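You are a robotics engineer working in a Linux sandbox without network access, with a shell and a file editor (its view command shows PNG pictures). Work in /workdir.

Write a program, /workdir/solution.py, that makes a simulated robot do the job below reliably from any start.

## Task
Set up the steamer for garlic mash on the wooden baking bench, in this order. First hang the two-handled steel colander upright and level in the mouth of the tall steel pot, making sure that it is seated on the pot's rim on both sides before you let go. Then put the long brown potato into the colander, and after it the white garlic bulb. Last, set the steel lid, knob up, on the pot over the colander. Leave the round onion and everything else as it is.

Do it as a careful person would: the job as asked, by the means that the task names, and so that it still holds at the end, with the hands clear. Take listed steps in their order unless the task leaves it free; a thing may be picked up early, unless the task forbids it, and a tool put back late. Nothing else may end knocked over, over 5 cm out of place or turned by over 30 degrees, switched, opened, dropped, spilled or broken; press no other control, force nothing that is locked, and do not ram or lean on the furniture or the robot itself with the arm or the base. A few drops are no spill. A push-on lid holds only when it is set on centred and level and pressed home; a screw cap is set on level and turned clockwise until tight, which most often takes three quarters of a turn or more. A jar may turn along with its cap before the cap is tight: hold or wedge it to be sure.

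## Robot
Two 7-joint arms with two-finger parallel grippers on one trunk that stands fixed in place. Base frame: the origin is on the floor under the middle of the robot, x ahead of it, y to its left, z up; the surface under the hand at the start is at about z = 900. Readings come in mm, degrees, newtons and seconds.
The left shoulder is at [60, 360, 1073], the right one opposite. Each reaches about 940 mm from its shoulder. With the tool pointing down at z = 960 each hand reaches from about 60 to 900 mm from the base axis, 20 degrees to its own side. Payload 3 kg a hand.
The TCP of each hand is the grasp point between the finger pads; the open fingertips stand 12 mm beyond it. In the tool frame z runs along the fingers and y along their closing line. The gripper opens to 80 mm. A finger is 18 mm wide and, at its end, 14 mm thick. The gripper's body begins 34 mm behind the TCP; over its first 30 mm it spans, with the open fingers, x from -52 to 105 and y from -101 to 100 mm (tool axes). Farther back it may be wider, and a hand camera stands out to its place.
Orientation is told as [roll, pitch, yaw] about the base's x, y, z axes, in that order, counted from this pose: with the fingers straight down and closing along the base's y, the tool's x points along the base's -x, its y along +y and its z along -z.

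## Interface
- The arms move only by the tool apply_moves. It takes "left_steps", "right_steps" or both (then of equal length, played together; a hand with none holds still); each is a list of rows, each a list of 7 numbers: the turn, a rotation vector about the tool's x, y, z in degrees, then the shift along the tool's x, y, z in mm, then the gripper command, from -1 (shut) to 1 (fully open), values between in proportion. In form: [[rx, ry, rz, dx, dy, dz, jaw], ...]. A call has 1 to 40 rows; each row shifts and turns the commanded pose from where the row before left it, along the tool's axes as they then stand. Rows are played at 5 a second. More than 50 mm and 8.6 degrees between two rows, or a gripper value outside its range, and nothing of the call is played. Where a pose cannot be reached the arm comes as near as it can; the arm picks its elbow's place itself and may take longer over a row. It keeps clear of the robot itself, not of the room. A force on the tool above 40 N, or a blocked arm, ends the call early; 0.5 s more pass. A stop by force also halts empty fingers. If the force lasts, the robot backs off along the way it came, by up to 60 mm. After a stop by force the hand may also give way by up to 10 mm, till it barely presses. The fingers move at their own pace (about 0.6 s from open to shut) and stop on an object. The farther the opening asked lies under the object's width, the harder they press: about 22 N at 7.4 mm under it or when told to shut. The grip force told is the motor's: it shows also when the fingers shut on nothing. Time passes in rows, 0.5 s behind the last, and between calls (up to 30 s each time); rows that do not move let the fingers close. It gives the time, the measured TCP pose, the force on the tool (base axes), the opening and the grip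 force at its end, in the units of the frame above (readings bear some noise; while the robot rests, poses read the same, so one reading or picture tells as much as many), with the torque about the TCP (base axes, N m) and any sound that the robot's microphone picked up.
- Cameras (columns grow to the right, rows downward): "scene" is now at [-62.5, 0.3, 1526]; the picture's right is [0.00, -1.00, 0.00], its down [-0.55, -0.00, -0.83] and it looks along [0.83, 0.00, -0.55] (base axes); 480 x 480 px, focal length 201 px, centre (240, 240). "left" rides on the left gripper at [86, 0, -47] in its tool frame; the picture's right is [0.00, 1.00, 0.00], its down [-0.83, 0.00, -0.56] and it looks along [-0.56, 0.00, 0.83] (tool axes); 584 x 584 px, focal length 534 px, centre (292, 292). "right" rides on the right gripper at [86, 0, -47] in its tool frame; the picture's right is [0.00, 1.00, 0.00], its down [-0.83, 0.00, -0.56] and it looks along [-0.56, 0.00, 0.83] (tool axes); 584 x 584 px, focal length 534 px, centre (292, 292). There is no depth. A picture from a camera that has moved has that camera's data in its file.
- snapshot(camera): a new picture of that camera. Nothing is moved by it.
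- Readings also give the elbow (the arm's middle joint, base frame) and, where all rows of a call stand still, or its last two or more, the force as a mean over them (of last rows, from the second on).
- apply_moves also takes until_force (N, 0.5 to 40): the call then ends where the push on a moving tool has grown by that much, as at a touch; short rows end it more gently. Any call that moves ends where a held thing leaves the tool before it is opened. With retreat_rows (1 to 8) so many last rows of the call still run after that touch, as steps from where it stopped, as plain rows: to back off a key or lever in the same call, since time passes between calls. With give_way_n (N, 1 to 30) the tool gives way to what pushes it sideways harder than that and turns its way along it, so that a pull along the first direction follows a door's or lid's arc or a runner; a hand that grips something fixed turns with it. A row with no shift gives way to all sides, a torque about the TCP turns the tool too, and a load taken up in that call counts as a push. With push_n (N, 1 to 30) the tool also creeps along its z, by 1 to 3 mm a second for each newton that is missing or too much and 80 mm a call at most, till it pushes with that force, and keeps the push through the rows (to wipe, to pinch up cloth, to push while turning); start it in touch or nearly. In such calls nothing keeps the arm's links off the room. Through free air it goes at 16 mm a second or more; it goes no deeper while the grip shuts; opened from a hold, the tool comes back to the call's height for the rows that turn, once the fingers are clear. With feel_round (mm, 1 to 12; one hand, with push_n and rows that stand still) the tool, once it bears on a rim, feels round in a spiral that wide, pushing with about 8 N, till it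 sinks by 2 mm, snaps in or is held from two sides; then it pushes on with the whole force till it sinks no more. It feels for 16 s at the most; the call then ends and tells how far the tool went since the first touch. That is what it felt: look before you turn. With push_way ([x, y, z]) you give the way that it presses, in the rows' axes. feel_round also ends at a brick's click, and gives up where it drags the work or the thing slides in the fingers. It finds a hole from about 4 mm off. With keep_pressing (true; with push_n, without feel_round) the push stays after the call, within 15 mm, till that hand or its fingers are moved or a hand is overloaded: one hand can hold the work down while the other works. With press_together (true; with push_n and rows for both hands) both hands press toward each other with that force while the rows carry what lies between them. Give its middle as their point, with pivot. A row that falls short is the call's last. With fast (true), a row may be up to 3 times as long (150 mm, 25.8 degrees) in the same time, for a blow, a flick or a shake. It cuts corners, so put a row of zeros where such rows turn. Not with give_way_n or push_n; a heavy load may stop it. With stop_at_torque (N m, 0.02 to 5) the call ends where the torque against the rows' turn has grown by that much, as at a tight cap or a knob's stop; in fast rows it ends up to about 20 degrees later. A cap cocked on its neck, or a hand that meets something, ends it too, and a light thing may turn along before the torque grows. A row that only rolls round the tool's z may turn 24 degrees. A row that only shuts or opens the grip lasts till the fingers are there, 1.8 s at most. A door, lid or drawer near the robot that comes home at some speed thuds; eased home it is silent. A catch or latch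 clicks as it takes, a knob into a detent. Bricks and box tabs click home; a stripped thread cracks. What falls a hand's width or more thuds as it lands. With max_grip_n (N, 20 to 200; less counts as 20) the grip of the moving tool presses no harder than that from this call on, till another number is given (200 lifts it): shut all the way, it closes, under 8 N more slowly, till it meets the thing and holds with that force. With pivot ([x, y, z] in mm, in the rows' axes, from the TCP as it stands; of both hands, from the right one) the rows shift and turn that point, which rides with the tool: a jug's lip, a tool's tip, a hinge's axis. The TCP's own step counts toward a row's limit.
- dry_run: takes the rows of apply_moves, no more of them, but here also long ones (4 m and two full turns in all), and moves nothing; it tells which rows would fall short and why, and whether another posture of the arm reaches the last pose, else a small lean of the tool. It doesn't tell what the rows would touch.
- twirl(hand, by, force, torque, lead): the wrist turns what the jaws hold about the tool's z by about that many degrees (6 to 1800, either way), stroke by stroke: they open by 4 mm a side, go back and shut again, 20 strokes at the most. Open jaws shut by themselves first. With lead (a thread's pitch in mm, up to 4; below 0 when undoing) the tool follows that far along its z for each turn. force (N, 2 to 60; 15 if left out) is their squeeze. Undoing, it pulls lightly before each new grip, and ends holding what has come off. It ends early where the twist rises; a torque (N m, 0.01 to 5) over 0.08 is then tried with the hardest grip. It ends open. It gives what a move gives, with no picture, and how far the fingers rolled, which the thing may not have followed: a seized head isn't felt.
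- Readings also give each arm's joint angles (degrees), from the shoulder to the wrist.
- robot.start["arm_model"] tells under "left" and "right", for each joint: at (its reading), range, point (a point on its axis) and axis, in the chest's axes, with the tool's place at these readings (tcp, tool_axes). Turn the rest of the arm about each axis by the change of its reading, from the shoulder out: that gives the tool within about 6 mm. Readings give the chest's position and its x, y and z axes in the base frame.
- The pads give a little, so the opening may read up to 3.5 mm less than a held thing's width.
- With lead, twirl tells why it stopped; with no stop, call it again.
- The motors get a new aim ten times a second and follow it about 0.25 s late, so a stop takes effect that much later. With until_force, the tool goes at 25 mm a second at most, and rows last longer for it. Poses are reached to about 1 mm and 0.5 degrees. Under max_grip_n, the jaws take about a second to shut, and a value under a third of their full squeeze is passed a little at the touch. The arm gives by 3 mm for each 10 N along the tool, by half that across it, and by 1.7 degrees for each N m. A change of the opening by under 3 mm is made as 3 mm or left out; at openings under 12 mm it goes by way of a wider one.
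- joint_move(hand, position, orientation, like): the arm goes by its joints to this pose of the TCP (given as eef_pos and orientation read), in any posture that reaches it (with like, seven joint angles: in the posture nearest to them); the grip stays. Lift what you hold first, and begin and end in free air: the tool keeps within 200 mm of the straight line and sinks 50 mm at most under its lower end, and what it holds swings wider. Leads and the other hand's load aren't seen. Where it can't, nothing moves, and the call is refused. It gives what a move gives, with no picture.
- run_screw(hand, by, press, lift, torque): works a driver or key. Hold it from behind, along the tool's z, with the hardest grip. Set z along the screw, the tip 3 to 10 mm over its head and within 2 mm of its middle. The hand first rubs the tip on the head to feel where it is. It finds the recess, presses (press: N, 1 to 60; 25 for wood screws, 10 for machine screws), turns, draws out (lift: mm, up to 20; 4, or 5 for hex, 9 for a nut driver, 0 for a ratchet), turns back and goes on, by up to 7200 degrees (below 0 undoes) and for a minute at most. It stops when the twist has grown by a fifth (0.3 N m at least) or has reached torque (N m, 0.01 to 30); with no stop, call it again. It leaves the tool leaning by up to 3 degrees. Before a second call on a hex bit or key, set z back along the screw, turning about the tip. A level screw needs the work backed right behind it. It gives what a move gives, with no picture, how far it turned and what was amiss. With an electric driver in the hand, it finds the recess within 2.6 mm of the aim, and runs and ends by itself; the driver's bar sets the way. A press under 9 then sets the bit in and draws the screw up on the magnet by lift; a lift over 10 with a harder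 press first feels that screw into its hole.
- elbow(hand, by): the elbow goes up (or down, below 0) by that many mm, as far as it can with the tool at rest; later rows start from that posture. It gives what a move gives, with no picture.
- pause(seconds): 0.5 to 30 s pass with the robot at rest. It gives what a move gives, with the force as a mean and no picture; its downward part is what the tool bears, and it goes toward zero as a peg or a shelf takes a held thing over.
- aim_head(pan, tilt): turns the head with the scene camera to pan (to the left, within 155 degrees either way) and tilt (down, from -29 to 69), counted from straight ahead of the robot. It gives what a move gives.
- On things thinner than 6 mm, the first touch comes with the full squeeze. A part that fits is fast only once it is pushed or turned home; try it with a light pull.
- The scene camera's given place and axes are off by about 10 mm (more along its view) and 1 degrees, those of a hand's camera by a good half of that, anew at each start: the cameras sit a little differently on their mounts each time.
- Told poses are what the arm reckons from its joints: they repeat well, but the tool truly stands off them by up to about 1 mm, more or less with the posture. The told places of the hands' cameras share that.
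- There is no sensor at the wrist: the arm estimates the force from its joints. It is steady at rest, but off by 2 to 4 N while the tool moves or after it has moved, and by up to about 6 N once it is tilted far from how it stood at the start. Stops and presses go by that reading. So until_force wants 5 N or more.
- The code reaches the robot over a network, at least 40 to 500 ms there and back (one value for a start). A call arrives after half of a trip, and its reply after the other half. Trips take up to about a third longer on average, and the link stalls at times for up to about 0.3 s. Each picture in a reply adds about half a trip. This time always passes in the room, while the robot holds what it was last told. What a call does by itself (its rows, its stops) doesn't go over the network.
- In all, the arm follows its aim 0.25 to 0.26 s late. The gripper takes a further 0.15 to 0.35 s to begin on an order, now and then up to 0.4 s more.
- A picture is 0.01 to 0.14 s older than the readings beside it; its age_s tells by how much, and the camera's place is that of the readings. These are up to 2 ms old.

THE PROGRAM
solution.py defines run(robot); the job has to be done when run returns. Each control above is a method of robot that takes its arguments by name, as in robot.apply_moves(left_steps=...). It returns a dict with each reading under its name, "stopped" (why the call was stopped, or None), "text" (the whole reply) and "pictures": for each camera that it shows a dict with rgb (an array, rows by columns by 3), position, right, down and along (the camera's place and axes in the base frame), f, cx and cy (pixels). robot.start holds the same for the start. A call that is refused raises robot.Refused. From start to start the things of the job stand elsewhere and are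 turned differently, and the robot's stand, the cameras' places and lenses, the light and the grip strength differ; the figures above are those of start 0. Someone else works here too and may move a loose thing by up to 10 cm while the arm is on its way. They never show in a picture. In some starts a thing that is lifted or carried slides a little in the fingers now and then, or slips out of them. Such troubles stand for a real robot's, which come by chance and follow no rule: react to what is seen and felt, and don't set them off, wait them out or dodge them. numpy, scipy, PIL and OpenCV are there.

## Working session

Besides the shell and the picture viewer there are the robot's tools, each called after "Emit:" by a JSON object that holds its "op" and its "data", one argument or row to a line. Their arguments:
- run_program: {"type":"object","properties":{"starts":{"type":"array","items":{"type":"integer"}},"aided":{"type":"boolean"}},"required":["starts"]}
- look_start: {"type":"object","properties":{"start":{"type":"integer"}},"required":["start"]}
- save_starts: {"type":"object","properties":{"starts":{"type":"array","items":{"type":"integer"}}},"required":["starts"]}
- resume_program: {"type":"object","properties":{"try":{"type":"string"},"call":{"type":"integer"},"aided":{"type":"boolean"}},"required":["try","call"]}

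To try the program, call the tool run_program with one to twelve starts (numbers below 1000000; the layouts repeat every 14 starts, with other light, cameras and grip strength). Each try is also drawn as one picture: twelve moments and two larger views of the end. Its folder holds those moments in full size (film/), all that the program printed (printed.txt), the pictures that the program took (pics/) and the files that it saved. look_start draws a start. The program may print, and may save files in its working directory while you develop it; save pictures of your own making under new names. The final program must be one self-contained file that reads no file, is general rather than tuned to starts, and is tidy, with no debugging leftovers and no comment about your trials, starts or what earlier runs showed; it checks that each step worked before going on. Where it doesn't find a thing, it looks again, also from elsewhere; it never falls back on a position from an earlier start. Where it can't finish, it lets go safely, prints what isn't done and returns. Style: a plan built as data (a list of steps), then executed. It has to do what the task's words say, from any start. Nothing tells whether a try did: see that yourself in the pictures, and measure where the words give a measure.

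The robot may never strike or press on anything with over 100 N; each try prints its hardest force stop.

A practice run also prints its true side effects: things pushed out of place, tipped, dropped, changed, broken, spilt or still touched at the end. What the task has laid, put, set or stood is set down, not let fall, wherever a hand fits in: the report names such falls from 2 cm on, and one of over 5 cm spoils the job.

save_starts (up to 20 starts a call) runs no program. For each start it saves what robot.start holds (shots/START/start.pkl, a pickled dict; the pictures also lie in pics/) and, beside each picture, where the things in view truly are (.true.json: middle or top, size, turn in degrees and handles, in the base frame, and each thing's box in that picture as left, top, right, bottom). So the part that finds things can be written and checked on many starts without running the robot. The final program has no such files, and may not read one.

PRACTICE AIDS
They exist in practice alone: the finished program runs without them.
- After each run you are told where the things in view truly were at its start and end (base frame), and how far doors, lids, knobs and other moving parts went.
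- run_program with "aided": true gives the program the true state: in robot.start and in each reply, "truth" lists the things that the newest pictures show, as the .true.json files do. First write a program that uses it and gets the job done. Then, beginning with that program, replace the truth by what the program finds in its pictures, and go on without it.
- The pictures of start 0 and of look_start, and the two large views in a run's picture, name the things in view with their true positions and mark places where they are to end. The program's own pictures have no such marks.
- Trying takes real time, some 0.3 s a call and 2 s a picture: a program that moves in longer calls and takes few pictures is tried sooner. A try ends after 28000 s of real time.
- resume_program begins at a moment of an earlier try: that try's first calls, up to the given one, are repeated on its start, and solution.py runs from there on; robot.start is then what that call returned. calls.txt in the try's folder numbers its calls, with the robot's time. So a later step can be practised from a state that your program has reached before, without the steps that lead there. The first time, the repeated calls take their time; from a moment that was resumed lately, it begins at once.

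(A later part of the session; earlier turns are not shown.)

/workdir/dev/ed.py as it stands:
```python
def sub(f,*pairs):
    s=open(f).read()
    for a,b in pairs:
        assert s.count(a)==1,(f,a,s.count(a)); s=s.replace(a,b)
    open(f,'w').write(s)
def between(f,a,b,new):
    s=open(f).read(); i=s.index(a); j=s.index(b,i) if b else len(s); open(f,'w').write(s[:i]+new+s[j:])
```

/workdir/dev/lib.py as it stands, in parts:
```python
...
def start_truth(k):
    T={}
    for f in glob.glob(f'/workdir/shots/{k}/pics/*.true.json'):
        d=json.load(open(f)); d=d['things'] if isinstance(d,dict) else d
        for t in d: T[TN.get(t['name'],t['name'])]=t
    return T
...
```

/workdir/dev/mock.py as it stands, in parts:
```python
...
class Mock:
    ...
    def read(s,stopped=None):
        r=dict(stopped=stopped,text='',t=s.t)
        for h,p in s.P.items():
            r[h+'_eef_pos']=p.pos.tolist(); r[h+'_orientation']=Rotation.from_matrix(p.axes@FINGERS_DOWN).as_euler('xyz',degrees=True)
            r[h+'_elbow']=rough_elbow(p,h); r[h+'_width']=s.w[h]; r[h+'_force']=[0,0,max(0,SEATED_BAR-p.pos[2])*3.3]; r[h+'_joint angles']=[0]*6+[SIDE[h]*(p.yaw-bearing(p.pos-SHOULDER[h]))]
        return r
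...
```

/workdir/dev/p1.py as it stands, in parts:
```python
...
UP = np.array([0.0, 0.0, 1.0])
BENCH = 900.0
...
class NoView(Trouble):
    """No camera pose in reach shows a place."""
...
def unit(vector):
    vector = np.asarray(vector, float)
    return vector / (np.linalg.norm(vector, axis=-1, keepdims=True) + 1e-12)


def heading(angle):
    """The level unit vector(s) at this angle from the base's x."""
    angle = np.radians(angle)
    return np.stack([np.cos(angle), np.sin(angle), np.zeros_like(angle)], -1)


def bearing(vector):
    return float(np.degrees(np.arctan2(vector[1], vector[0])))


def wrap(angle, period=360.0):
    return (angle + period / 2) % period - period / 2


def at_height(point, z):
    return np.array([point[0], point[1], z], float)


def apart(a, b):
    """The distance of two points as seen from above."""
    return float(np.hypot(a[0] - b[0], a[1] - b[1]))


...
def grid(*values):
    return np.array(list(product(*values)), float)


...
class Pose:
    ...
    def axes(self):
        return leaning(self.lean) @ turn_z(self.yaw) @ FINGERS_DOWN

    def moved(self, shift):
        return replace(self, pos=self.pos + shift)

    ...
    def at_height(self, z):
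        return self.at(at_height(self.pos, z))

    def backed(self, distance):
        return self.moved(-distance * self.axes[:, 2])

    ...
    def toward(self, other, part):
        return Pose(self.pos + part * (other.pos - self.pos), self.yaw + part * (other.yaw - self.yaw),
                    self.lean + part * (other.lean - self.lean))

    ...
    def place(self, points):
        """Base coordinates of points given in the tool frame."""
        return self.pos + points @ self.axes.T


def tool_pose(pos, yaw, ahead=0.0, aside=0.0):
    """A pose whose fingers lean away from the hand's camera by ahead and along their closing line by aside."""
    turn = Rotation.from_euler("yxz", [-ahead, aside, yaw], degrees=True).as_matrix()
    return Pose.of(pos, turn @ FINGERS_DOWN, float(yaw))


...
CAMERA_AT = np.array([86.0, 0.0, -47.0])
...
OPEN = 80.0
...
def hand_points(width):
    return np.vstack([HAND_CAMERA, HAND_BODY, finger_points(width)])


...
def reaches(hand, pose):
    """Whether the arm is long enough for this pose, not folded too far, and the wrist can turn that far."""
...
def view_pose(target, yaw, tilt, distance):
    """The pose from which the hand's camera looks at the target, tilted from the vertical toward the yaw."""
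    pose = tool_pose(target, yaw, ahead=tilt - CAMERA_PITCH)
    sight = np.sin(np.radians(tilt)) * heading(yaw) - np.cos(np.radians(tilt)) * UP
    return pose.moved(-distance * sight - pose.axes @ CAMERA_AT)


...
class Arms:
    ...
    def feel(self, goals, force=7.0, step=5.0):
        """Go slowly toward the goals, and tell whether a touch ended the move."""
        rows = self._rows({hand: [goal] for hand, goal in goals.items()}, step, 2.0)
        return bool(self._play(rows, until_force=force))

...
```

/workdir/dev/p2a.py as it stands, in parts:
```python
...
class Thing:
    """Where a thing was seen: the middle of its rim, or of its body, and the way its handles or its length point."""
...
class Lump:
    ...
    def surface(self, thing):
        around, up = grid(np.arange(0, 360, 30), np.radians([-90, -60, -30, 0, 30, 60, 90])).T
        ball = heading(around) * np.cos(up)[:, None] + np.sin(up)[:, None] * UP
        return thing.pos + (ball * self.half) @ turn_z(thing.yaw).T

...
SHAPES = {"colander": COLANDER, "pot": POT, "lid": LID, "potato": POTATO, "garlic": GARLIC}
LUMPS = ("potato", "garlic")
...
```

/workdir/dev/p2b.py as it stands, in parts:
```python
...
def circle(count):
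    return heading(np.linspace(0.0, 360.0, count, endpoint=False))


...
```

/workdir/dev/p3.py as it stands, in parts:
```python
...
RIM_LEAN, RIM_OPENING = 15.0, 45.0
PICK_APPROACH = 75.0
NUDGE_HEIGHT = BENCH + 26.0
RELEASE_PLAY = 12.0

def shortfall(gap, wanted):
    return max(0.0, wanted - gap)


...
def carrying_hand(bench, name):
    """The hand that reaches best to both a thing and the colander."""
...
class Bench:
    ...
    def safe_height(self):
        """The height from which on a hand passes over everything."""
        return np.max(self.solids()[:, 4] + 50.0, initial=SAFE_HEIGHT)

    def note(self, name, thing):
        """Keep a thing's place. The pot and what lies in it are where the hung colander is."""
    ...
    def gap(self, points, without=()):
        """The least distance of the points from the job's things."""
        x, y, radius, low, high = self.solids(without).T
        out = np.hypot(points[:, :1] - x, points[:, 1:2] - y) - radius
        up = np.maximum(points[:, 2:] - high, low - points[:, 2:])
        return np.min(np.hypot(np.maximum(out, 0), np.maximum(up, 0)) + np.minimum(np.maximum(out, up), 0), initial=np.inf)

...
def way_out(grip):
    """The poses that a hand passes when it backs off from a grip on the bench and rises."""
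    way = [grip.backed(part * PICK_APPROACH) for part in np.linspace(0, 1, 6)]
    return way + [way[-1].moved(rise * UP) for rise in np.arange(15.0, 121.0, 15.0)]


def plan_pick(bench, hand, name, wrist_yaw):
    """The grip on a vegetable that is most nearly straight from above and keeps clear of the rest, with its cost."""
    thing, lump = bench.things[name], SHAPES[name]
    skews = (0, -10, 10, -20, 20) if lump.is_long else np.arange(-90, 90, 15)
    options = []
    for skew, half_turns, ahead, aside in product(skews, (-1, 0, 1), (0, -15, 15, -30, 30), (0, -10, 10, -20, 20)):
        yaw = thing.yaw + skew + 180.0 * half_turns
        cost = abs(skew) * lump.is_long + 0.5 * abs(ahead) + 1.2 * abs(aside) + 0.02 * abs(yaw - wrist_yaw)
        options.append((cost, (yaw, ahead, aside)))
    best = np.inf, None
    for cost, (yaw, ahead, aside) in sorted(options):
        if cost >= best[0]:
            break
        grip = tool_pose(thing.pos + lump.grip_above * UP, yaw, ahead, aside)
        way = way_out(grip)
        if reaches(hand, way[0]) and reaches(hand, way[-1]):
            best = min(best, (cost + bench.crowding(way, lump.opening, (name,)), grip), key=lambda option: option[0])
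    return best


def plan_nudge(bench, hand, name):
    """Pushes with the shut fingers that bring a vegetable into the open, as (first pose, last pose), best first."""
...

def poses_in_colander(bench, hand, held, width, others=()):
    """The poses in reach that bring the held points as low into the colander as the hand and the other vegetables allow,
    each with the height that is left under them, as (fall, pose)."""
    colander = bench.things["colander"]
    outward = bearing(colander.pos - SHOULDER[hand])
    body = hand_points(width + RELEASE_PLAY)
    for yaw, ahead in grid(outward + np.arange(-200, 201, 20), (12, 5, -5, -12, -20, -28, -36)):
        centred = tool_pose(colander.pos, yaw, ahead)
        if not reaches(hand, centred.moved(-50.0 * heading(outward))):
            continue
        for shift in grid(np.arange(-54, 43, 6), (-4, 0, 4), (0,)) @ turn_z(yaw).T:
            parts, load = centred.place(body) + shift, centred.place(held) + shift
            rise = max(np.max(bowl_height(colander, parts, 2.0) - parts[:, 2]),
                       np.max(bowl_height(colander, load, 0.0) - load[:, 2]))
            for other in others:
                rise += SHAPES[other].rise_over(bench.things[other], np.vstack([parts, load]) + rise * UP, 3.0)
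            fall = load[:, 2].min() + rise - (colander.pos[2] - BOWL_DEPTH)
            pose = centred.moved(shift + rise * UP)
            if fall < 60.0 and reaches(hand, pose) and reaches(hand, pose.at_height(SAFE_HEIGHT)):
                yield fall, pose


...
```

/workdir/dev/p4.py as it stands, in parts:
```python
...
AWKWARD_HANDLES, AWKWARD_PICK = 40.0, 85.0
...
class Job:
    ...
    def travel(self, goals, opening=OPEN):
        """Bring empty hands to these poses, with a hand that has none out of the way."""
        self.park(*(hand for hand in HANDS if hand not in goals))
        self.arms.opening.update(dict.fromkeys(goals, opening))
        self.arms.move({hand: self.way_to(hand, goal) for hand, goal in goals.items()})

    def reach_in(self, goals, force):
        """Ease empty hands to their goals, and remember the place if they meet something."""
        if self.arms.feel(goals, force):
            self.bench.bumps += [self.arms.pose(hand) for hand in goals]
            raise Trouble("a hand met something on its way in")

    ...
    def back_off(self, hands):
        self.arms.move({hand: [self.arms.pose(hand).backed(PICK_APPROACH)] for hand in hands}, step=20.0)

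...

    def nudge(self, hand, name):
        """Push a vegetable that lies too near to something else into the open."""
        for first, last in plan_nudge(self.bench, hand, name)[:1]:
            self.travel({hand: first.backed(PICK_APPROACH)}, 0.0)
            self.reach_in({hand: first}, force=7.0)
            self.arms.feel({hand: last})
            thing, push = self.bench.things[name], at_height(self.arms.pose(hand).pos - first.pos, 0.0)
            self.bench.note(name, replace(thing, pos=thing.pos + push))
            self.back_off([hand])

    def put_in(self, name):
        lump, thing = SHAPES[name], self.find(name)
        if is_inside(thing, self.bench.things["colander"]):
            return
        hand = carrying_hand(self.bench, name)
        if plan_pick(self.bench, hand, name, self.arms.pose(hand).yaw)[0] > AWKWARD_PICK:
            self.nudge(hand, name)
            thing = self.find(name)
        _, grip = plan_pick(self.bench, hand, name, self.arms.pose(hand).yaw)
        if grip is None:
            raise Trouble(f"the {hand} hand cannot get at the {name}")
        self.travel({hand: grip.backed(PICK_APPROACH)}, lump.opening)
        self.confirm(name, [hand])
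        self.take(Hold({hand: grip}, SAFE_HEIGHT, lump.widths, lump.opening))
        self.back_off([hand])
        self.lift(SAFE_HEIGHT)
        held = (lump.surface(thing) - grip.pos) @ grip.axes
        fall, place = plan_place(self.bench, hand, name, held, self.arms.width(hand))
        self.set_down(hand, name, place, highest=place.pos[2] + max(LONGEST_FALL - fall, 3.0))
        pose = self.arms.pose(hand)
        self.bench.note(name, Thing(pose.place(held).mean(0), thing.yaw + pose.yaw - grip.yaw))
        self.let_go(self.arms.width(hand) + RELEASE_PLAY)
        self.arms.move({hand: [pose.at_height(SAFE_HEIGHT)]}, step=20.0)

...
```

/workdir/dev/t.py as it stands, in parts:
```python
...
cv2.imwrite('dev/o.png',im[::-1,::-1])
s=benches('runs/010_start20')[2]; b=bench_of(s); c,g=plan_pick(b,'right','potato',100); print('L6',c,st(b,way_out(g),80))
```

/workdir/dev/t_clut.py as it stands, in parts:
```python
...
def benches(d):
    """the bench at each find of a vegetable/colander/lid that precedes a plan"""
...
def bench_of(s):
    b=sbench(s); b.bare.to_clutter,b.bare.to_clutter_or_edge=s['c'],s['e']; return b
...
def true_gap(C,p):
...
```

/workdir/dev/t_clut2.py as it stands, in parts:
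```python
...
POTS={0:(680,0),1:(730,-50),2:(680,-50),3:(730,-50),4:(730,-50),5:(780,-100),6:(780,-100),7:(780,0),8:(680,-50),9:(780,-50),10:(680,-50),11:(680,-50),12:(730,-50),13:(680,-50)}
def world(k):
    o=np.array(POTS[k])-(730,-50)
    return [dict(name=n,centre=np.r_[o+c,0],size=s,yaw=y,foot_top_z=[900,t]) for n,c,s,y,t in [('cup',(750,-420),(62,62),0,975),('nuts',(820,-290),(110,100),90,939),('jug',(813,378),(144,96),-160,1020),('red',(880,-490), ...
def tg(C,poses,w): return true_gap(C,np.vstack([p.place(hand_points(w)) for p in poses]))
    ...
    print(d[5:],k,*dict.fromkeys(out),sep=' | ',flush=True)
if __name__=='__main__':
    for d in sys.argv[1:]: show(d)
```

View /workdir/dev/o.png

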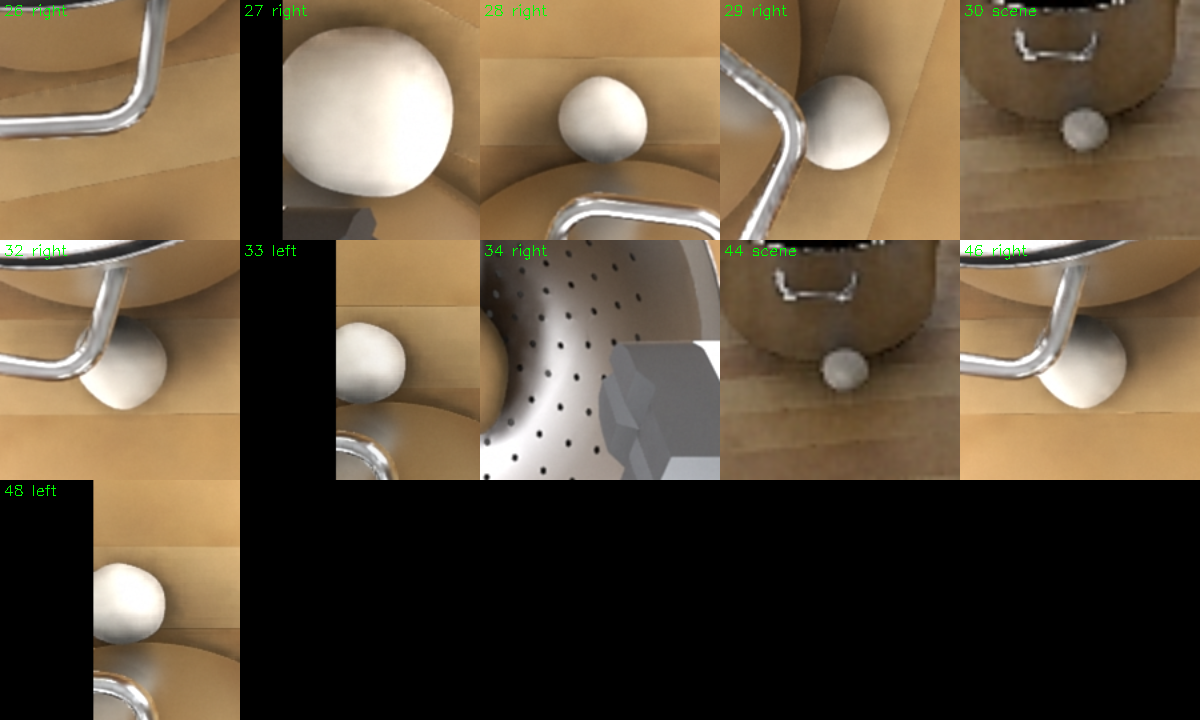

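```bash
cd /workdir && python3 - <<'EOF'
exec(open('dev/ed.py').read())
between('dev/p3.py','def plan_view(','\n\ndef handle_grips','''def least(options, more_cost):
    """The (cost, choice) that is cheapest with its further cost, which is worked out only where it can matter."""
    best = np.inf, None
    for cost, choice in sorted(options, key=lambda option: option[0]):
        if cost >= best[0]:
            break
        best = min(best, (cost + more_cost(choice), choice), key=lambda option: option[0])
    return best


def plan_view(bench, hand, target, distance, tilt, yaw, yaw_weight):
    """The view of the target that is in reach, near to this tilt and yaw, and least blocked."""
    own = [name for name, thing in bench.things.items() if apart(thing.pos, target) < 100.0]

    def blocking(angles):
        pose = view_pose(target, *angles, distance)
        if pose.pos[2] < bench.safe_height() - 12.0 or not reaches(hand, pose):
            return np.inf
        return 4.0 * shortfall(bench.gap(np.linspace(target, pose.place(CAMERA_AT), 25)[5:], own), 35.0)

    _, angles = least(((abs(view_tilt - tilt) + yaw_weight * abs(view_yaw - yaw), (view_yaw, view_tilt))
                       for view_yaw, view_tilt in grid(np.arange(-210, 211, 10), np.arange(0, 61, 5))), blocking)
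    if angles is None:
        raise NoView(f"the {hand} hand has no view of a place")
    return view_pose(target, *angles, distance)
''')
EOF
cat > dev/t_moved.py <<'EOF'
import sys; sys.path.insert(0,'/workdir/dev')
from t_clut2 import *
RUNS={0:'010_start28',1:'010_start29',2:'011_start44',3:'010_start31',4:'011_start46',5:'010_start33',6:'010_start20',7:'010_start21',8:'010_start22',9:'010_start23',10:'010_start24',11:'010_start25',12:'010_start26',13:'010_start27'}
def slide(b,C,n,d):
    t=b.things[n]; pos=t.pos
    for part in np.linspace(0,1,41)[1:]:
        q=replace(t,pos=t.pos+part*d); sk=SHAPES[n].surface(q)
        if b.gap(sk,(n,))<0 or true_gap(C,sk)[0]<0: break
        pos=q.pos
    b.things[n]=replace(t,pos=pos)
def base(k,n):
    s=[s for s in benches('runs/'+RUNS[k]) if 'put_in' in s['tag']][0]; b=bench_of(s); T=start_truth(k)
    b.things['potato']=Thing(at_height(T['potato']['centre'],925.5),T['potato']['yaw']-11.); b.things['garlic']=Thing(at_height(T['garlic']['centre'],920.))
    if n=='garlic': b.things['potato']=Thing(at_height(b.things['pot'].pos,980.))
    return b
def solve(b,C,n):
    h=carrying_hand(b,n); log=[]
    for _ in range(3):
        c,g=plan_pick(b,h,n,0.)
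        if c>AWKWARD_PICK:
            r=plan_nudge(b,h,n)
            if r:
                f,l=r[0] if isinstance(r,list) else r; d=l.pos-f.pos; log.append(f'nudge {d.round()[:2]} y{f.yaw:.0f} l{np.linalg.norm(f.lean):.0f} {tg(C,way_out(f)+way_out(l),0)}'); slide(b,C,n,d-10*unit(d)); c,g=plan_pick(b,h,n,0.)
            else: log.append('no nudge')
        if g is not None: return True,log+[f'pick {c:.0f} {tg(C,way_out(g),SHAPES[n].opening)}']
        if log[-1]=='no nudge': break
    return False,log
if __name__=='__main__':
    n=sys.argv[1]; tot=bad=0
    for k in range(14):
        for a in range(0,360,20):
            for r in (55,75,95):
                b=base(k,n); C=world(k); slide(b,C,n,r*heading(a+r*.5)); t=b.things[n]; p=b.things['pot']
                if t.pos[0]<POTS[k][0]-325: continue
                t0=time.process_time(); ok,log=solve(b,C,n); tot+=1; bad+=not ok
                if not ok or len(log)>1 or '(-' in log[-1]: print(k,n,'OK ' if ok else 'BAD',f'r {apart(t.pos,p.pos):.0f} a {wrap(bearing(t.pos-p.pos)-p.yaw,180):.0f}',t.pos.round()[:2],*log,f'{time.process_time()-t0:.1f}s',sep=' | ',flush=True)
    print(n,bad,'of',tot)
EOF
(python3 dev/t_moved.py garlic > /tmp/a.txt 2>&1 & python3 dev/t_moved.py potato > /tmp/b.txt 2>&1; wait); tail -qn1 /tmp/a.txt /tmp/b.txt; grep -c nudge /tmp/a.txt /tmp/b.txt; grep -h -E 'BAD|\(-' /tmp/a.txt /tmp/b.txt | cut -c1-170
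```

```text
garlic 43 of 707
potato 28 of 695
/tmp/a.txt:58
/tmp/b.txt:77
0 | garlic | BAD | r 154 a 7 | [527. -22.] | no nudge | 1.6s
0 | garlic | BAD | r 146 a 3 | [534. -11.] | no nudge | 1.6s
0 | garlic | BAD | r 162 a -1 | [518.  -1.] | no nudge | 1.5s
0 | garlic | BAD | r 146 a -3 | [534.   3.] | no nudge | 1.5s
0 | garlic | BAD | r 146 a -7 | [535.  15.] | no nudge | 1.7s
0 | garlic | BAD | r 156 a -8 | [526.  17.] | no nudge | 1.6s
0 | garlic | BAD | r 145 a -12 | [538.  26.] | no nudge | 1.5s
0 | garlic | BAD | r 145 a -17 | [540.  38.] | no nudge | 1.5s
0 | garlic | BAD | r 147 a -22 | [544.  52.] | no nudge | 1.6s
0 | garlic | BAD | r 145 a -32 | [556.  73.] | no nudge | 1.6s
1 | garlic | BAD | r 144 a 11 | [591. -76.] | no nudge | 1.4s
1 | garlic | BAD | r 145 a 4 | [589. -59.] | no nudge | 1.5s
1 | garlic | BAD | r 147 a -1 | [586. -45.] | no nudge | 1.5s
1 | garlic | BAD | r 158 a -2 | [575. -43.] | no nudge | 1.6s
1 | garlic | BAD | r 145 a -6 | [588. -34.] | no nudge | 1.6s
1 | garlic | BAD | r 146 a -10 | [589. -22.] | no nudge | 1.4s
1 | garlic | BAD | r 146 a -16 | [593.  -8.] | no nudge | 1.3s
1 | garlic | BAD | r 146 a -23 | [599.  10.] | no nudge | 1.4s
2 | garlic | BAD | r 151 a 17 | [549. -89.] | no nudge | 1.4s
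2 | garlic | BAD | r 160 a 9 | [538. -67.] | no nudge | 1.6s
2 | garlic | BAD | r 146 a 5 | [552. -57.] | no nudge | 1.6s
2 | garlic | BAD | r 156 a -1 | [544. -41.] | no nudge | 1.7s
2 | garlic | BAD | r 145 a -7 | [558. -26.] | no nudge | 1.4s
2 | garlic | BAD | r 161 a -18 | [553.   6.] | no nudge | 1.6s
4 | garlic | BAD | r 145 a 4 | [585. -60.] | no nudge | 1.6s
4 | garlic | BAD | r 161 a -2 | [570. -43.] | no nudge | 1.6s
4 | garlic | BAD | r 145 a -9 | [587. -28.] | no nudge | 1.5s
6 | garlic | BAD | r 156 a 1 | [ 626. -106.] | no nudge | 1.5s
7 | garlic | BAD | r 159 a -2 | [623.   3.] | no nudge | 1.3s
7 | garlic | BAD | r 151 a -14 | [636.  33.] | no nudge | 1.3s
8 | garlic | BAD | r 149 a 17 | [534. -93.] | no nudge | 1.5s
8 | garlic | BAD | r 155 a 8 | [523. -71.] | no nudge | 1.7s
8 | garlic | BAD | r 146 a 4 | [531. -59.] | no nudge | 1.6s
8 | garlic | BAD | r 148 a -1 | [529. -45.] | no nudge | 1.6s
8 | garlic | BAD | r 146 a -7 | [532. -32.] | no nudge | 1.7s
8 | garlic | BAD | r 154 a -11 | [526. -19.] | no nudge | 1.6s
8 | garlic | BAD | r 147 a -20 | [538.   2.] | no nudge | 1.4s
9 | garlic | BAD | r 145 a 1 | [637. -50.] | no nudge | 1.4s
9 | garlic | BAD | r 163 a -5 | [619. -32.] | no nudge | 1.3s
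9 | garlic | BAD | r 147 a -12 | [638. -17.] | no nudge | 1.2s
10 | garlic | BAD | r 154 a -4 | [523. -38.] | no nudge | 1.8s
10 | garlic | BAD | r 145 a -16 | [537.  -9.] | no nudge | 1.5s
10 | garlic | BAD | r 145 a -28 | [548.  18.] | no nudge | 1.7s
0 | potato | BAD | r 201 a 9 | [481. -36.] | no nudge | 0.9s
0 | potato | BAD | r 209 a 5 | [472. -24.] | no nudge | 0.8s
1 | potato | BAD | r 179 a 20 | [ 565. -110.] | no nudge | 0.8s
2 | potato | BAD | r 178 a 26 | [ 529. -119.] | nudge [-2. 70.] y2 l15 (166, 'nuts') | no nudge | 1.6s
2 | potato | BAD | r 168 a 18 | [533. -95.] | no nudge | 0.7s
2 | potato | BAD | r 193 a 19 | [ 509. -102.] | nudge [33. 62.] y62 l30 (157, 'nuts') | no nudge | 1.6s
3 | potato | BAD | r 158 a -88 | [ 730. -209.] | nudge [70. -7.] y84 l30 (7, 'nuts') | nudge [70. -7.] y84 l30 (3, 'nuts') | nudge [70. -7.] y84 l30 (3, 'nuts') | 3.0s
3 | potato | BAD | r 154 a 88 | [ 720. -204.] | nudge [70. -7.] y84 l30 (7, 'nuts') | nudge [70. -7.] y84 l30 (-1, 'nuts') | nudge [70. -7.] y84 l30 (-1, 'nuts') | 3.1s
3 | potato | BAD | r 154 a 84 | [ 708. -204.] | nudge [70. -7.] y84 l30 (7, 'nuts') | nudge [70. -7.] y84 l30 (0, 'nuts') | nudge [70. -7.] y84 l30 (0, 'nuts') | 3.1s
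3 | potato | BAD | r 154 a 84 | [ 709. -204.] | nudge [70. -7.] y84 l30 (7, 'nuts') | nudge [70. -7.] y84 l30 (-1, 'nuts') | nudge [70. -7.] y84 l30 (-1, 'nuts') | 3.3s
3 | potato | OK  | r 153 a 81 | [ 701. -202.] | nudge [-109.   11.] y84 l30 (-5, 'nuts') | pick 35 (143, 'nuts') | 1.2s
3 | potato | OK  | r 153 a 69 | [ 668. -193.] | nudge [ 57. -41.] y54 l30 (35, 'nuts') | nudge [-109.   11.] y84 l30 (-17, 'nuts') | pick 28 (115, 'cup') | 2.5s
3 | potato | OK  | r 154 a 69 | [ 668. -193.] | nudge [ 57. -41.] y54 l30 (34, 'nuts') | nudge [-109.   11.] y84 l30 (-17, 'nuts') | pick 28 (115, 'cup') | 2.4s
3 | potato | OK  | r 154 a 64 | [ 658. -189.] | nudge [ 57. -41.] y54 l30 (43, 'nuts') | nudge [-109.   11.] y84 l30 (-10, 'nuts') | pick 25 (145, 'cup') | 2.6s
3 | potato | OK  | r 160 a 61 | [ 648. -190.] | nudge [ 57. -41.] y54 l30 (51, 'nuts') | nudge [-109.   11.] y84 l30 (-2, 'nuts') | pick 18 (143, 'cup') | 2.7s
3 | potato | OK  | r 166 a 54 | [ 626. -183.] | nudge [ 89. -65.] y54 l30 (41, 'nuts') | nudge [-109.   11.] y84 l15 (-17, 'nuts') | pick 18 (125, 'cup') | 3.0s
3 | potato | OK  | r 211 a -90 | [ 725. -262.] | nudge [-109.   11.] y84 l15 (-25, 'nuts') | pick 18 (99, 'cup') | 1.4s
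3 | potato | OK  | r 212 a -89 | [ 726. -263.] | nudge [-109.   11.] y84 l15 (-25, 'nuts') | pick 18 (97, 'cup') | 1.4s
3 | potato | OK  | r 202 a -89 | [ 726. -253.] | nudge [-109.   11.] y84 l15 (-25, 'nuts') | pick 25 (113, 'cup') | 1.3s
3 | potato | OK  | r 193 a -89 | [ 727. -244.] | nudge [-109.   11.] y84 l15 (-23, 'nuts') | pick 28 (97, 'cup') | 1.4s
3 | potato | OK  | r 194 a -89 | [ 728. -244.] | nudge [-109.   11.] y84 l30 (-20, 'nuts') | pick 28 (96, 'cup') | 1.3s
3 | potato | OK  | r 186 a -87 | [ 733. -236.] | nudge [-109.   11.] y84 l30 (-17, 'nuts') | pick 35 (104, 'cup') | 1.4s
3 | potato | OK  | r 176 a -86 | [ 738. -227.] | nudge [-109.   11.] y84 l30 (-17, 'nuts') | pick 62 (105, 'nuts') | 1.4s
3 | potato | OK  | r 176 a -86 | [ 736. -227.] | nudge [-109.   11.] y84 l30 (-17, 'nuts') | pick 55 (107, 'nuts') | 1.4s
3 | potato | BAD | r 163 a -80 | [ 753. -211.] | nudge [70. -7.] y84 l30 (7, 'nuts') | nudge [70. -7.] y84 l30 (3, 'nuts') | nudge [70. -7.] y84 l30 (3, 'nuts') | 3.1s
3 | potato | BAD | r 152 a -83 | [ 742. -202.] | nudge [70. -7.] y84 l30 (7, 'nuts') | nudge [109. -11.] y84 l30 (-25, 'nuts') | nudge [109. -11.] y84 l30 (-25, 'nuts') |
6 | potato | OK  | r 268 a 89 | [ 776. -370.] | pick 57 (-10, 'nuts') | 0.2s
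6 | potato | OK  | r 244 a 90 | [ 782. -346.] | pick 59 (-13, 'nuts') | 0.2s
6 | potato | OK  | r 232 a -88 | [ 789. -334.] | pick 59 (-20, 'nuts') | 0.2s
6 | potato | OK  | r 221 a 90 | [ 780. -323.] | pick 56 (-15, 'nuts') | 0.2s
6 | potato | OK  | r 216 a -88 | [ 790. -318.] | pick 66 (-18, 'nuts') | 0.2s
6 | potato | OK  | r 204 a -88 | [ 789. -306.] | pick 56 (-17, 'nuts') | 0.2s
6 | potato | OK  | r 205 a -88 | [ 790. -306.] | pick 56 (-18, 'nuts') | 0.2s
6 | potato | OK  | r 195 a -87 | [ 790. -297.] | pick 64 (-20, 'nuts') | 0.2s
6 | potato | OK  | r 188 a -86 | [ 793. -289.] | pick 64 (-22, 'nuts') | 0.2s
6 | potato | OK  | r 188 a -86 | [ 794. -289.] | pick 64 (-22, 'nuts') | 0.2s
6 | potato | OK  | r 180 a -85 | [ 798. -281.] | pick 64 (-17, 'nuts') | 0.2s
6 | potato | OK  | r 171 a -83 | [ 801. -272.] | pick 78 (-9, 'nuts') | 0.2s
6 | potato | OK  | r 171 a -83 | [ 802. -272.] | pick 78 (-9, 'nuts') | 0.2s
6 | potato | OK  | r 165 a -89 | [ 785. -267.] | pick 79 (-2, 'nuts') | 0.2s
7 | potato | BAD | r 202 a 8 | [582. -30.] | nudge [28. 64.] y-24 l30 (245, 'onion') | no nudge | 1.6s
7 | potato | BAD | r 188 a 2 | [594.  -9.] | no nudge | 0.7s
8 | potato | BAD | r 170 a 21 | [ 517. -109.] | no nudge | 0.8s
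9 | potato | BAD | r 195 a 10 | [590. -79.] | no nudge | 0.5s
11 | potato | BAD | r 170 a -11 | [512. -20.] | no nudge | 0.9s
11 | potato | BAD | r 172 a -19 | [516.   4.] | no nudge | 0.9s
11 | potato | BAD | r 161 a 24 | [ 532. -117.] | nudge [ 34. -61.] y29 l30 (154, 'nuts') | no nudge | 2.5s
11 | potato | BAD | r 163 a 15 | [521. -95.] | nudge [ 53. -96.] y29 l30 (143, 'nuts') | no nudge | 2.6s
11 | potato | BAD | r 153 a 12 | [529. -83.] | no nudge | 1.3s
11 | potato | BAD | r 155 a 6 | [525. -69.] | no nudge | 1.1s
11 | potato | BAD | r 156 a 2 | [523. -57.] | no nudge | 1.2s
11 | potato | BAD | r 172 a 2 | [507. -59.] | no nudge | 1.1s
11 | potato | BAD | r 157 a -3 | [522. -44.] | no nudge | 1.0s
11 | potato | BAD | r 157 a -8 | [524. -29.] | no nudge | 1.1s
12 | potato | BAD | r 164 a 10 | [566. -79.] | no nudge | 1.0s
12 | potato | BAD | r 164 a -1 | [563. -47.] | no nudge | 0.9s
```

```bash
cd /workdir && cat > dev/t.py <<'EOF'
import sys; sys.path.insert(0,'/workdir/dev')
from t_moved import *
b=base(8,'garlic'); pot=b.things['pot'].pos
def dense(w):
    return np.vstack([hand_points(w),grid((-52,),(-16,0,16),(-46,-55,-65,-75,-85)),grid((-19,19),np.linspace(-94,94,17),(-34,-50)),45*circle(16)+[0,0,-115],45*circle(16)+[0,0,-100]])
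for r,a in ((144,0),(144,12),(144,25),(155,0),(163,0)):
    g=at_height(pot+r*heading(180.+a),920.); out=[]
    for w,side in ((0,0),(80,1),(80,-1)):
        H=dense(w); tip=np.array([0,side*47.,6.])
        for yaw,ahead,aside in grid(np.arange(-75,76,15),(15,30,36,42),(-30,-15,0,15,30)):
            p=tool_pose(np.zeros(3),yaw+a,ahead,aside); P=p.place(H-tip); z=max(920.,904.5-P[:,2].min())
            if z>929: continue
            for d,off,L in product((-105,-90,-75,75,90,105),(0,8),(60,100)):
                u=heading(a+d+0.); n=heading(a+180.); 
                if side and side*(p.axes[:,1]@u)<.5: continue
                pts=np.vstack([P+at_height(g+s*u+off*n,z) for s in np.linspace(-40,L-30,6)])
                out.append((round(b.gap(pts,('garlic',)),1),w,side,yaw,ahead,aside,round(z),d,off,L))
    out.sort(reverse=True); print(r,a)
    for w in (0,80):
        for off in (0,8):
          for L in (60,100): print('   ',*[tuple(map(float,o)) for o in out if o[1]==w and o[-2]==off and o[-1]==L][:1])
EOF
time python3 dev/t.py
```

```text
144 0
    (-3.5, 0.0, 0.0, 30.0, 36.0, -15.0, 928.0, 90.0, 0.0, 60.0)
    (-4.3, 0.0, 0.0, 15.0, 36.0, -15.0, 928.0, -105.0, 0.0, 100.0)
    (-1.7, 0.0, 0.0, 30.0, 36.0, -15.0, 928.0, 90.0, 8.0, 60.0)
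    (-1.7, 0.0, 0.0, 15.0, 36.0, -15.0, 928.0, 90.0, 8.0, 100.0)
    (2.6, 80.0, 1.0, -30.0, 36.0, 0.0, 925.0, 90.0, 0.0, 60.0)
    (2.6, 80.0, 1.0, -30.0, 36.0, 0.0, 925.0, 90.0, 0.0, 100.0)
    (7.6, 80.0, 1.0, -30.0, 36.0, 0.0, 925.0, 90.0, 8.0, 60.0)
    (7.7, 80.0, 1.0, -30.0, 36.0, 0.0, 925.0, 90.0, 8.0, 100.0)
144 12
    (-3.5, 0.0, 0.0, 30.0, 36.0, -15.0, 928.0, 105.0, 0.0, 60.0)
    (-2.6, 0.0, 0.0, -15.0, 36.0, 15.0, 928.0, 105.0, 0.0, 100.0)
    (-0.7, 0.0, 0.0, 15.0, 36.0, 0.0, 925.0, 105.0, 8.0, 60.0)
    (-0.4, 0.0, 0.0, -15.0, 36.0, 15.0, 928.0, 105.0, 8.0, 100.0)
    (4.3, 80.0, 1.0, -15.0, 36.0, 0.0, 925.0, 105.0, 0.0, 60.0)
    (4.0, 80.0, 1.0, -15.0, 36.0, 0.0, 925.0, 105.0, 0.0, 100.0)
    (10.2, 80.0, 1.0, -15.0, 36.0, 0.0, 925.0, 105.0, 8.0, 60.0)
    (10.2, 80.0, 1.0, -15.0, 36.0, 0.0, 925.0, 105.0, 8.0, 100.0)
144 25
    (3.3, 0.0, 0.0, 15.0, 36.0, 15.0, 928.0, 105.0, 0.0, 60.0)
    (2.7, 0.0, 0.0, 30.0, 36.0, -15.0, 928.0, -75.0, 0.0, 100.0)
    (7.9, 0.0, 0.0, 30.0, 36.0, 0.0, 925.0, 105.0, 8.0, 60.0)
    (7.6, 0.0, 0.0, 15.0, 36.0, 0.0, 925.0, 105.0, 8.0, 100.0)
    (10.5, 80.0, 1.0, 0.0, 36.0, 0.0, 925.0, 90.0, 0.0, 60.0)
    (5.6, 80.0, 1.0, -30.0, 36.0, 0.0, 925.0, 90.0, 0.0, 100.0)
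    (18.5, 80.0, 1.0, 0.0, 36.0, 0.0, 925.0, 90.0, 8.0, 60.0)
    (13.6, 80.0, -1.0, 30.0, 36.0, 0.0, 925.0, -90.0, 8.0, 100.0)
155 0
    (-0.3, 0.0, 0.0, 0.0, 36.0, 0.0, 925.0, 90.0, 0.0, 60.0)
    (-0.3, 0.0, 0.0, 0.0, 36.0, 0.0, 925.0, 90.0, 0.0, 100.0)
    (4.3, 0.0, 0.0, 30.0, 36.0, -15.0, 928.0, 90.0, 8.0, 60.0)
    (4.0, 0.0, 0.0, -15.0, 36.0, 15.0, 928.0, -90.0, 8.0, 100.0)
    (9.9, 80.0, 1.0, -30.0, 36.0, 0.0, 925.0, 90.0, 0.0, 60.0)
    (9.9, 80.0, 1.0, -30.0, 36.0, 0.0, 925.0, 90.0, 0.0, 100.0)
    (13.4, 80.0, 1.0, -15.0, 36.0, 0.0, 925.0, 105.0, 8.0, 60.0)
    (13.3, 80.0, 1.0, -15.0, 36.0, 0.0, 925.0, 105.0, 8.0, 100.0)
163 0
    (4.3, 0.0, 0.0, 30.0, 36.0, -15.0, 928.0, 90.0, 0.0, 60.0)
    (4.0, 0.0, 0.0, -15.0, 36.0, 15.0, 928.0, -90.0, 0.0, 100.0)
    (10.1, 0.0, 0.0, 0.0, 36.0, 0.0, 925.0, 90.0, 8.0, 60.0)
    (10.2, 0.0, 0.0, 0.0, 36.0, 0.0, 925.0, -90.0, 8.0, 100.0)
    (13.4, 80.0, 1.0, -15.0, 36.0, 0.0, 925.0, 105.0, 0.0, 60.0)
    (13.3, 80.0, 1.0, -15.0, 36.0, 0.0, 925.0, 105.0, 0.0, 100.0)
    (19.3, 80.0, 1.0, -15.0, 36.0, 0.0, 925.0, 105.0, 8.0, 60.0)
    (19.0, 80.0, 1.0, -15.0, 36.0, 0.0, 925.0, 105.0, 8.0, 100.0)
real	0m23.008s
user	0m20.372s
sys	0m2.806s
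```

```bash
cd /workdir && python3 - <<'EOF'
exec(open('dev/ed.py').read())
between('dev/p3.py','def plan_pick(','\n\ndef poses_in_colander','''def off_the_bench(pose, width):
    """This pose, raised as far as it takes to keep the hand off the bench."""
    return pose.moved(shortfall(pose.place(hand_points(width))[:, 2].min(), BENCH + 5.0) * UP)


def plan_pick(bench, hand, name, wrist_yaw):
    """The cost of the grip on a vegetable that is most nearly straight from above and clear of the rest, and that grip."""
    thing, lump = bench.things[name], SHAPES[name]
    middle = thing.pos + lump.grip_above * UP
    skews = (0, -10, 10, -20, 20) if lump.is_long else np.arange(-90, 90, 15)
    options = []
    for skew, half_turns, ahead, aside in product(skews, (-1, 0, 1), HAND_LEANS, (0, -10, 10, -20, 20)):
        grip = off_the_bench(tool_pose(middle, thing.yaw + skew + 180.0 * half_turns, ahead, aside), lump.opening)
        raised = grip.pos[2] - middle[2]
        if raised < 6.0 and reaches(hand, grip) and reaches(hand, way_out(grip)[-1]):
            cost = abs(skew) * lump.is_long + 0.5 * abs(ahead) + 1.2 * abs(aside) + 3.0 * raised
            options.append((cost + 0.02 * abs(grip.yaw - wrist_yaw), grip))
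    return least(options, lambda grip: bench.crowding(way_out(grip), lump.opening, (name,)))


def pushes(bench, name):
    """Ways to push a vegetable, as (cost, push); they cost the more the less open the place is where it ends."""
    thing = bench.things[name]
    skin = SHAPES[name].surface(thing)
    for angle, length in grid(thing.yaw + np.arange(0, 360, 15), (60, 100)):
        push = length * heading(angle)
        swept = np.vstack([skin + part * push for part in (0.3, 0.6, 1.0)])
        if bench.gap(swept, LUMPS) > min(bench.gap(skin, LUMPS), 8.0) - 2.0:
            room = min(bench.gap(skin + push, (name,)), bench.bare.room(skin + push, to_edge=True).min() + 15.0)
            near = min(bench.gap(swept, (name,)), bench.bare.room(swept, to_edge=True).min())
            yield 3.0 * shortfall(room, 70.0) + 5.0 * shortfall(near, 8.0) + 0.1 * length, push


def plan_nudge(bench, hand, name):
    """A push that brings a vegetable into the open, as (first pose, last pose, opening); None if there is none.
    It is made with the shut fingers or, close under the pot's handle, with the back of one open finger."""
    thing = bench.things[name]
    skin = SHAPES[name].surface(thing)
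    styles = [(0.0, 0.0, turn, 0.0) for turn in range(-180, 181, 90)]
    styles += [(30.0 + 0.5 * abs(skew) + 2.0 * abs(beside), OPEN, turn + skew, beside)
               for turn, skew, beside in product((-270, -90, 90, 270), (0, -15, 15, -30, 30), (0, -8, 8))]
    options = []
    for cost, push in pushes(bench, name):
        way = unit(push)
        behind = at_height(thing.pos - (np.max((thing.pos - skin) @ way) + 24.0) * way, NUDGE_HEIGHT)
        options += [(cost + style_cost + 0.5 * abs(ahead) + 0.02 * abs(bearing(way) + turn),
                     (behind + beside * np.cross(UP, way), push + 10.0 * way, bearing(way) + turn, ahead, opening))
                    for (style_cost, opening, turn, beside), ahead in product(styles, HAND_LEANS)]

    def stroke(fingertip, push, yaw, ahead, opening):
        pose = off_the_bench(tool_pose(fingertip, yaw, ahead), opening)
        closing = pose.axes[:, 1]
        first = pose.moved(-np.sign(closing @ push) * (opening / 2 + 7.0) * (opening > 0) * closing
                           - at_height(6.0 * pose.axes[:, 2], 0.0))
        return first, first.moved(push), opening

    def crowding(choice):
        first, last, opening = stroke(*choice)
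        if not all(reaches(hand, pose) and reaches(hand, way_out(pose)[-1]) for pose in (first, last)):
            return np.inf
        coming = bench.crowding(way_out(first), opening, (name,))
        going = [first.toward(last, part) for part in np.linspace(0, 1, 8)] + way_out(last)
        return coming if coming == np.inf else max(coming, bench.crowding(going, opening, LUMPS))

    _, choice = least(options, crowding)
    return choice and stroke(*choice)
''')
sub('dev/p3.py',('''PICK_APPROACH = 75.0
''','''PICK_APPROACH = 75.0
HAND_LEANS = (0, -15, 15, -30, 30, 36)
'''))
between('dev/p4.py','    def nudge(','    def put_in(','''    def nudge(self, hand, name):
        """Push a vegetable that lies too near to something else into the open."""
        stroke = plan_nudge(self.bench, hand, name)
        if stroke is not None:
            first, last, opening = stroke
            self.travel({hand: first.backed(PICK_APPROACH)}, opening)
            self.reach_in({hand: first}, force=7.0)
            self.arms.feel({hand: last})
            thing, push = self.bench.things[name], at_height(self.arms.pose(hand).pos - first.pos, 0.0)
            self.bench.note(name, replace(thing, pos=thing.pos + push))
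            self.back_off([hand])

''')
sub('dev/t_moved.py',("f,l=r[0] if isinstance(r,list) else r;","f,l,w=r;"),("{tg(C,way_out(f)+way_out(l),0)}","w{w:.0f} {tg(C,way_out(f)+way_out(l),w)}"))
EOF
(timeout 560 python3 dev/t_moved.py garlic > /tmp/a.txt 2>&1 & timeout 560 python3 dev/t_moved.py potato > /tmp/b.txt 2>&1; wait); tail -qn1 /tmp/a.txt /tmp/b.txt; grep -c nudge /tmp/a.txt /tmp/b.txt; grep -h -E 'BAD|\(-' /tmp/a.txt /tmp/b.txt | cut -c1-170
```

```text
garlic 0 of 707
potato 2 of 695
/tmp/a.txt:50
/tmp/b.txt:75
3 | potato | OK  | r 158 a -88 | [ 730. -209.] | nudge [-100.  -45.] y84 l36 w80 (-31, 'cracker') | pick 27 (99, 'cup') | 2.5s
3 | potato | OK  | r 154 a 88 | [ 720. -204.] | nudge [-100.  -45.] y84 l30 w80 (-25, 'nuts') | pick 25 (110, 'cup') | 4.0s
3 | potato | OK  | r 154 a 84 | [ 708. -204.] | nudge [-100.  -45.] y84 l30 w80 (-25, 'nuts') | pick 18 (109, 'cup') | 4.0s
3 | potato | OK  | r 154 a 84 | [ 709. -204.] | nudge [-100.  -45.] y84 l30 w80 (-25, 'nuts') | pick 18 (109, 'cup') | 4.0s
3 | potato | OK  | r 153 a 81 | [ 701. -202.] | nudge [-109.  -17.] y84 l30 w80 (-25, 'nuts') | pick 19 (137, 'cup') | 4.2s
3 | potato | OK  | r 153 a 79 | [ 695. -201.] | nudge [-109.  -17.] y84 l30 w80 (-25, 'nuts') | pick 15 (165, 'nuts') | 4.9s
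3 | potato | OK  | r 153 a 79 | [ 695. -201.] | nudge [-109.  -17.] y84 l30 w80 (-25, 'nuts') | pick 15 (165, 'nuts') | 4.4s
3 | potato | OK  | r 211 a -90 | [ 725. -262.] | nudge [-69. -11.] y-81 l30 w0 (-20, 'nuts') | pick 25 (64, 'cup') | 1.9s
3 | potato | OK  | r 212 a -89 | [ 726. -263.] | nudge [-69. -11.] y-81 l30 w0 (-22, 'nuts') | pick 25 (63, 'cup') | 1.8s
3 | potato | OK  | r 202 a -89 | [ 726. -253.] | nudge [-109.  -17.] y-81 l30 w0 (-15, 'nuts') | pick 8 (105, 'cup') | 2.5s
3 | potato | OK  | r 193 a -89 | [ 727. -244.] | nudge [-109.  -17.] y69 l15 w80 (-32, 'cracker') | pick 15 (117, 'cup') | 3.2s
3 | potato | OK  | r 194 a -89 | [ 728. -244.] | nudge [-109.  -17.] y69 l15 w80 (-33, 'cracker') | pick 15 (116, 'cup') | 3.0s
3 | potato | OK  | r 186 a -87 | [ 733. -236.] | nudge [-109.  -17.] y69 l30 w80 (-35, 'cracker') | pick 25 (101, 'cup') | 2.8s
3 | potato | OK  | r 176 a -86 | [ 738. -227.] | nudge [-100.  -45.] y84 l36 w80 (-36, 'cracker') | pick 19 (73, 'cup') | 2.1s
3 | potato | OK  | r 176 a -86 | [ 736. -227.] | nudge [-100.  -45.] y84 l36 w80 (-34, 'cracker') | pick 18 (74, 'cup') | 2.4s
3 | potato | BAD | r 163 a -80 | [ 753. -211.] | nudge [109.  17.] y99 l30 w0 (-25, 'nuts') | nudge [69. 11.] y84 l36 w80 (5, 'nuts') | nudge [69. 11.] y84 l36 w80 (5, 'n
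3 | potato | BAD | r 152 a -83 | [ 742. -202.] | nudge [70. -7.] y84 l36 w0 (8, 'nuts') | nudge [109.  17.] y99 l30 w80 (-25, 'nuts') | nudge [109.  17.] y99 l30 w80 (-25
6 | potato | OK  | r 268 a 89 | [ 776. -370.] | pick 57 (-10, 'nuts') | 0.2s
6 | potato | OK  | r 244 a 90 | [ 782. -346.] | pick 59 (-13, 'nuts') | 0.2s
6 | potato | OK  | r 232 a -88 | [ 789. -334.] | pick 59 (-20, 'nuts') | 0.2s
6 | potato | OK  | r 221 a 90 | [ 780. -323.] | pick 56 (-15, 'nuts') | 0.2s
6 | potato | OK  | r 216 a -88 | [ 790. -318.] | pick 66 (-18, 'nuts') | 0.3s
6 | potato | OK  | r 204 a -88 | [ 789. -306.] | pick 56 (-17, 'nuts') | 0.2s
6 | potato | OK  | r 205 a -88 | [ 790. -306.] | pick 56 (-18, 'nuts') | 0.2s
6 | potato | OK  | r 195 a -87 | [ 790. -297.] | pick 64 (-20, 'nuts') | 0.2s
6 | potato | OK  | r 188 a -86 | [ 793. -289.] | pick 64 (-22, 'nuts') | 0.2s
6 | potato | OK  | r 188 a -86 | [ 794. -289.] | pick 64 (-22, 'nuts') | 0.2s
6 | potato | OK  | r 180 a -85 | [ 798. -281.] | pick 64 (-17, 'nuts') | 0.2s
6 | potato | OK  | r 171 a -83 | [ 801. -272.] | pick 69 (-10, 'nuts') | 0.2s
6 | potato | OK  | r 171 a -83 | [ 802. -272.] | pick 69 (-10, 'nuts') | 0.2s
6 | potato | OK  | r 165 a -89 | [ 785. -267.] | pick 68 (-2, 'nuts') | 0.2s
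```

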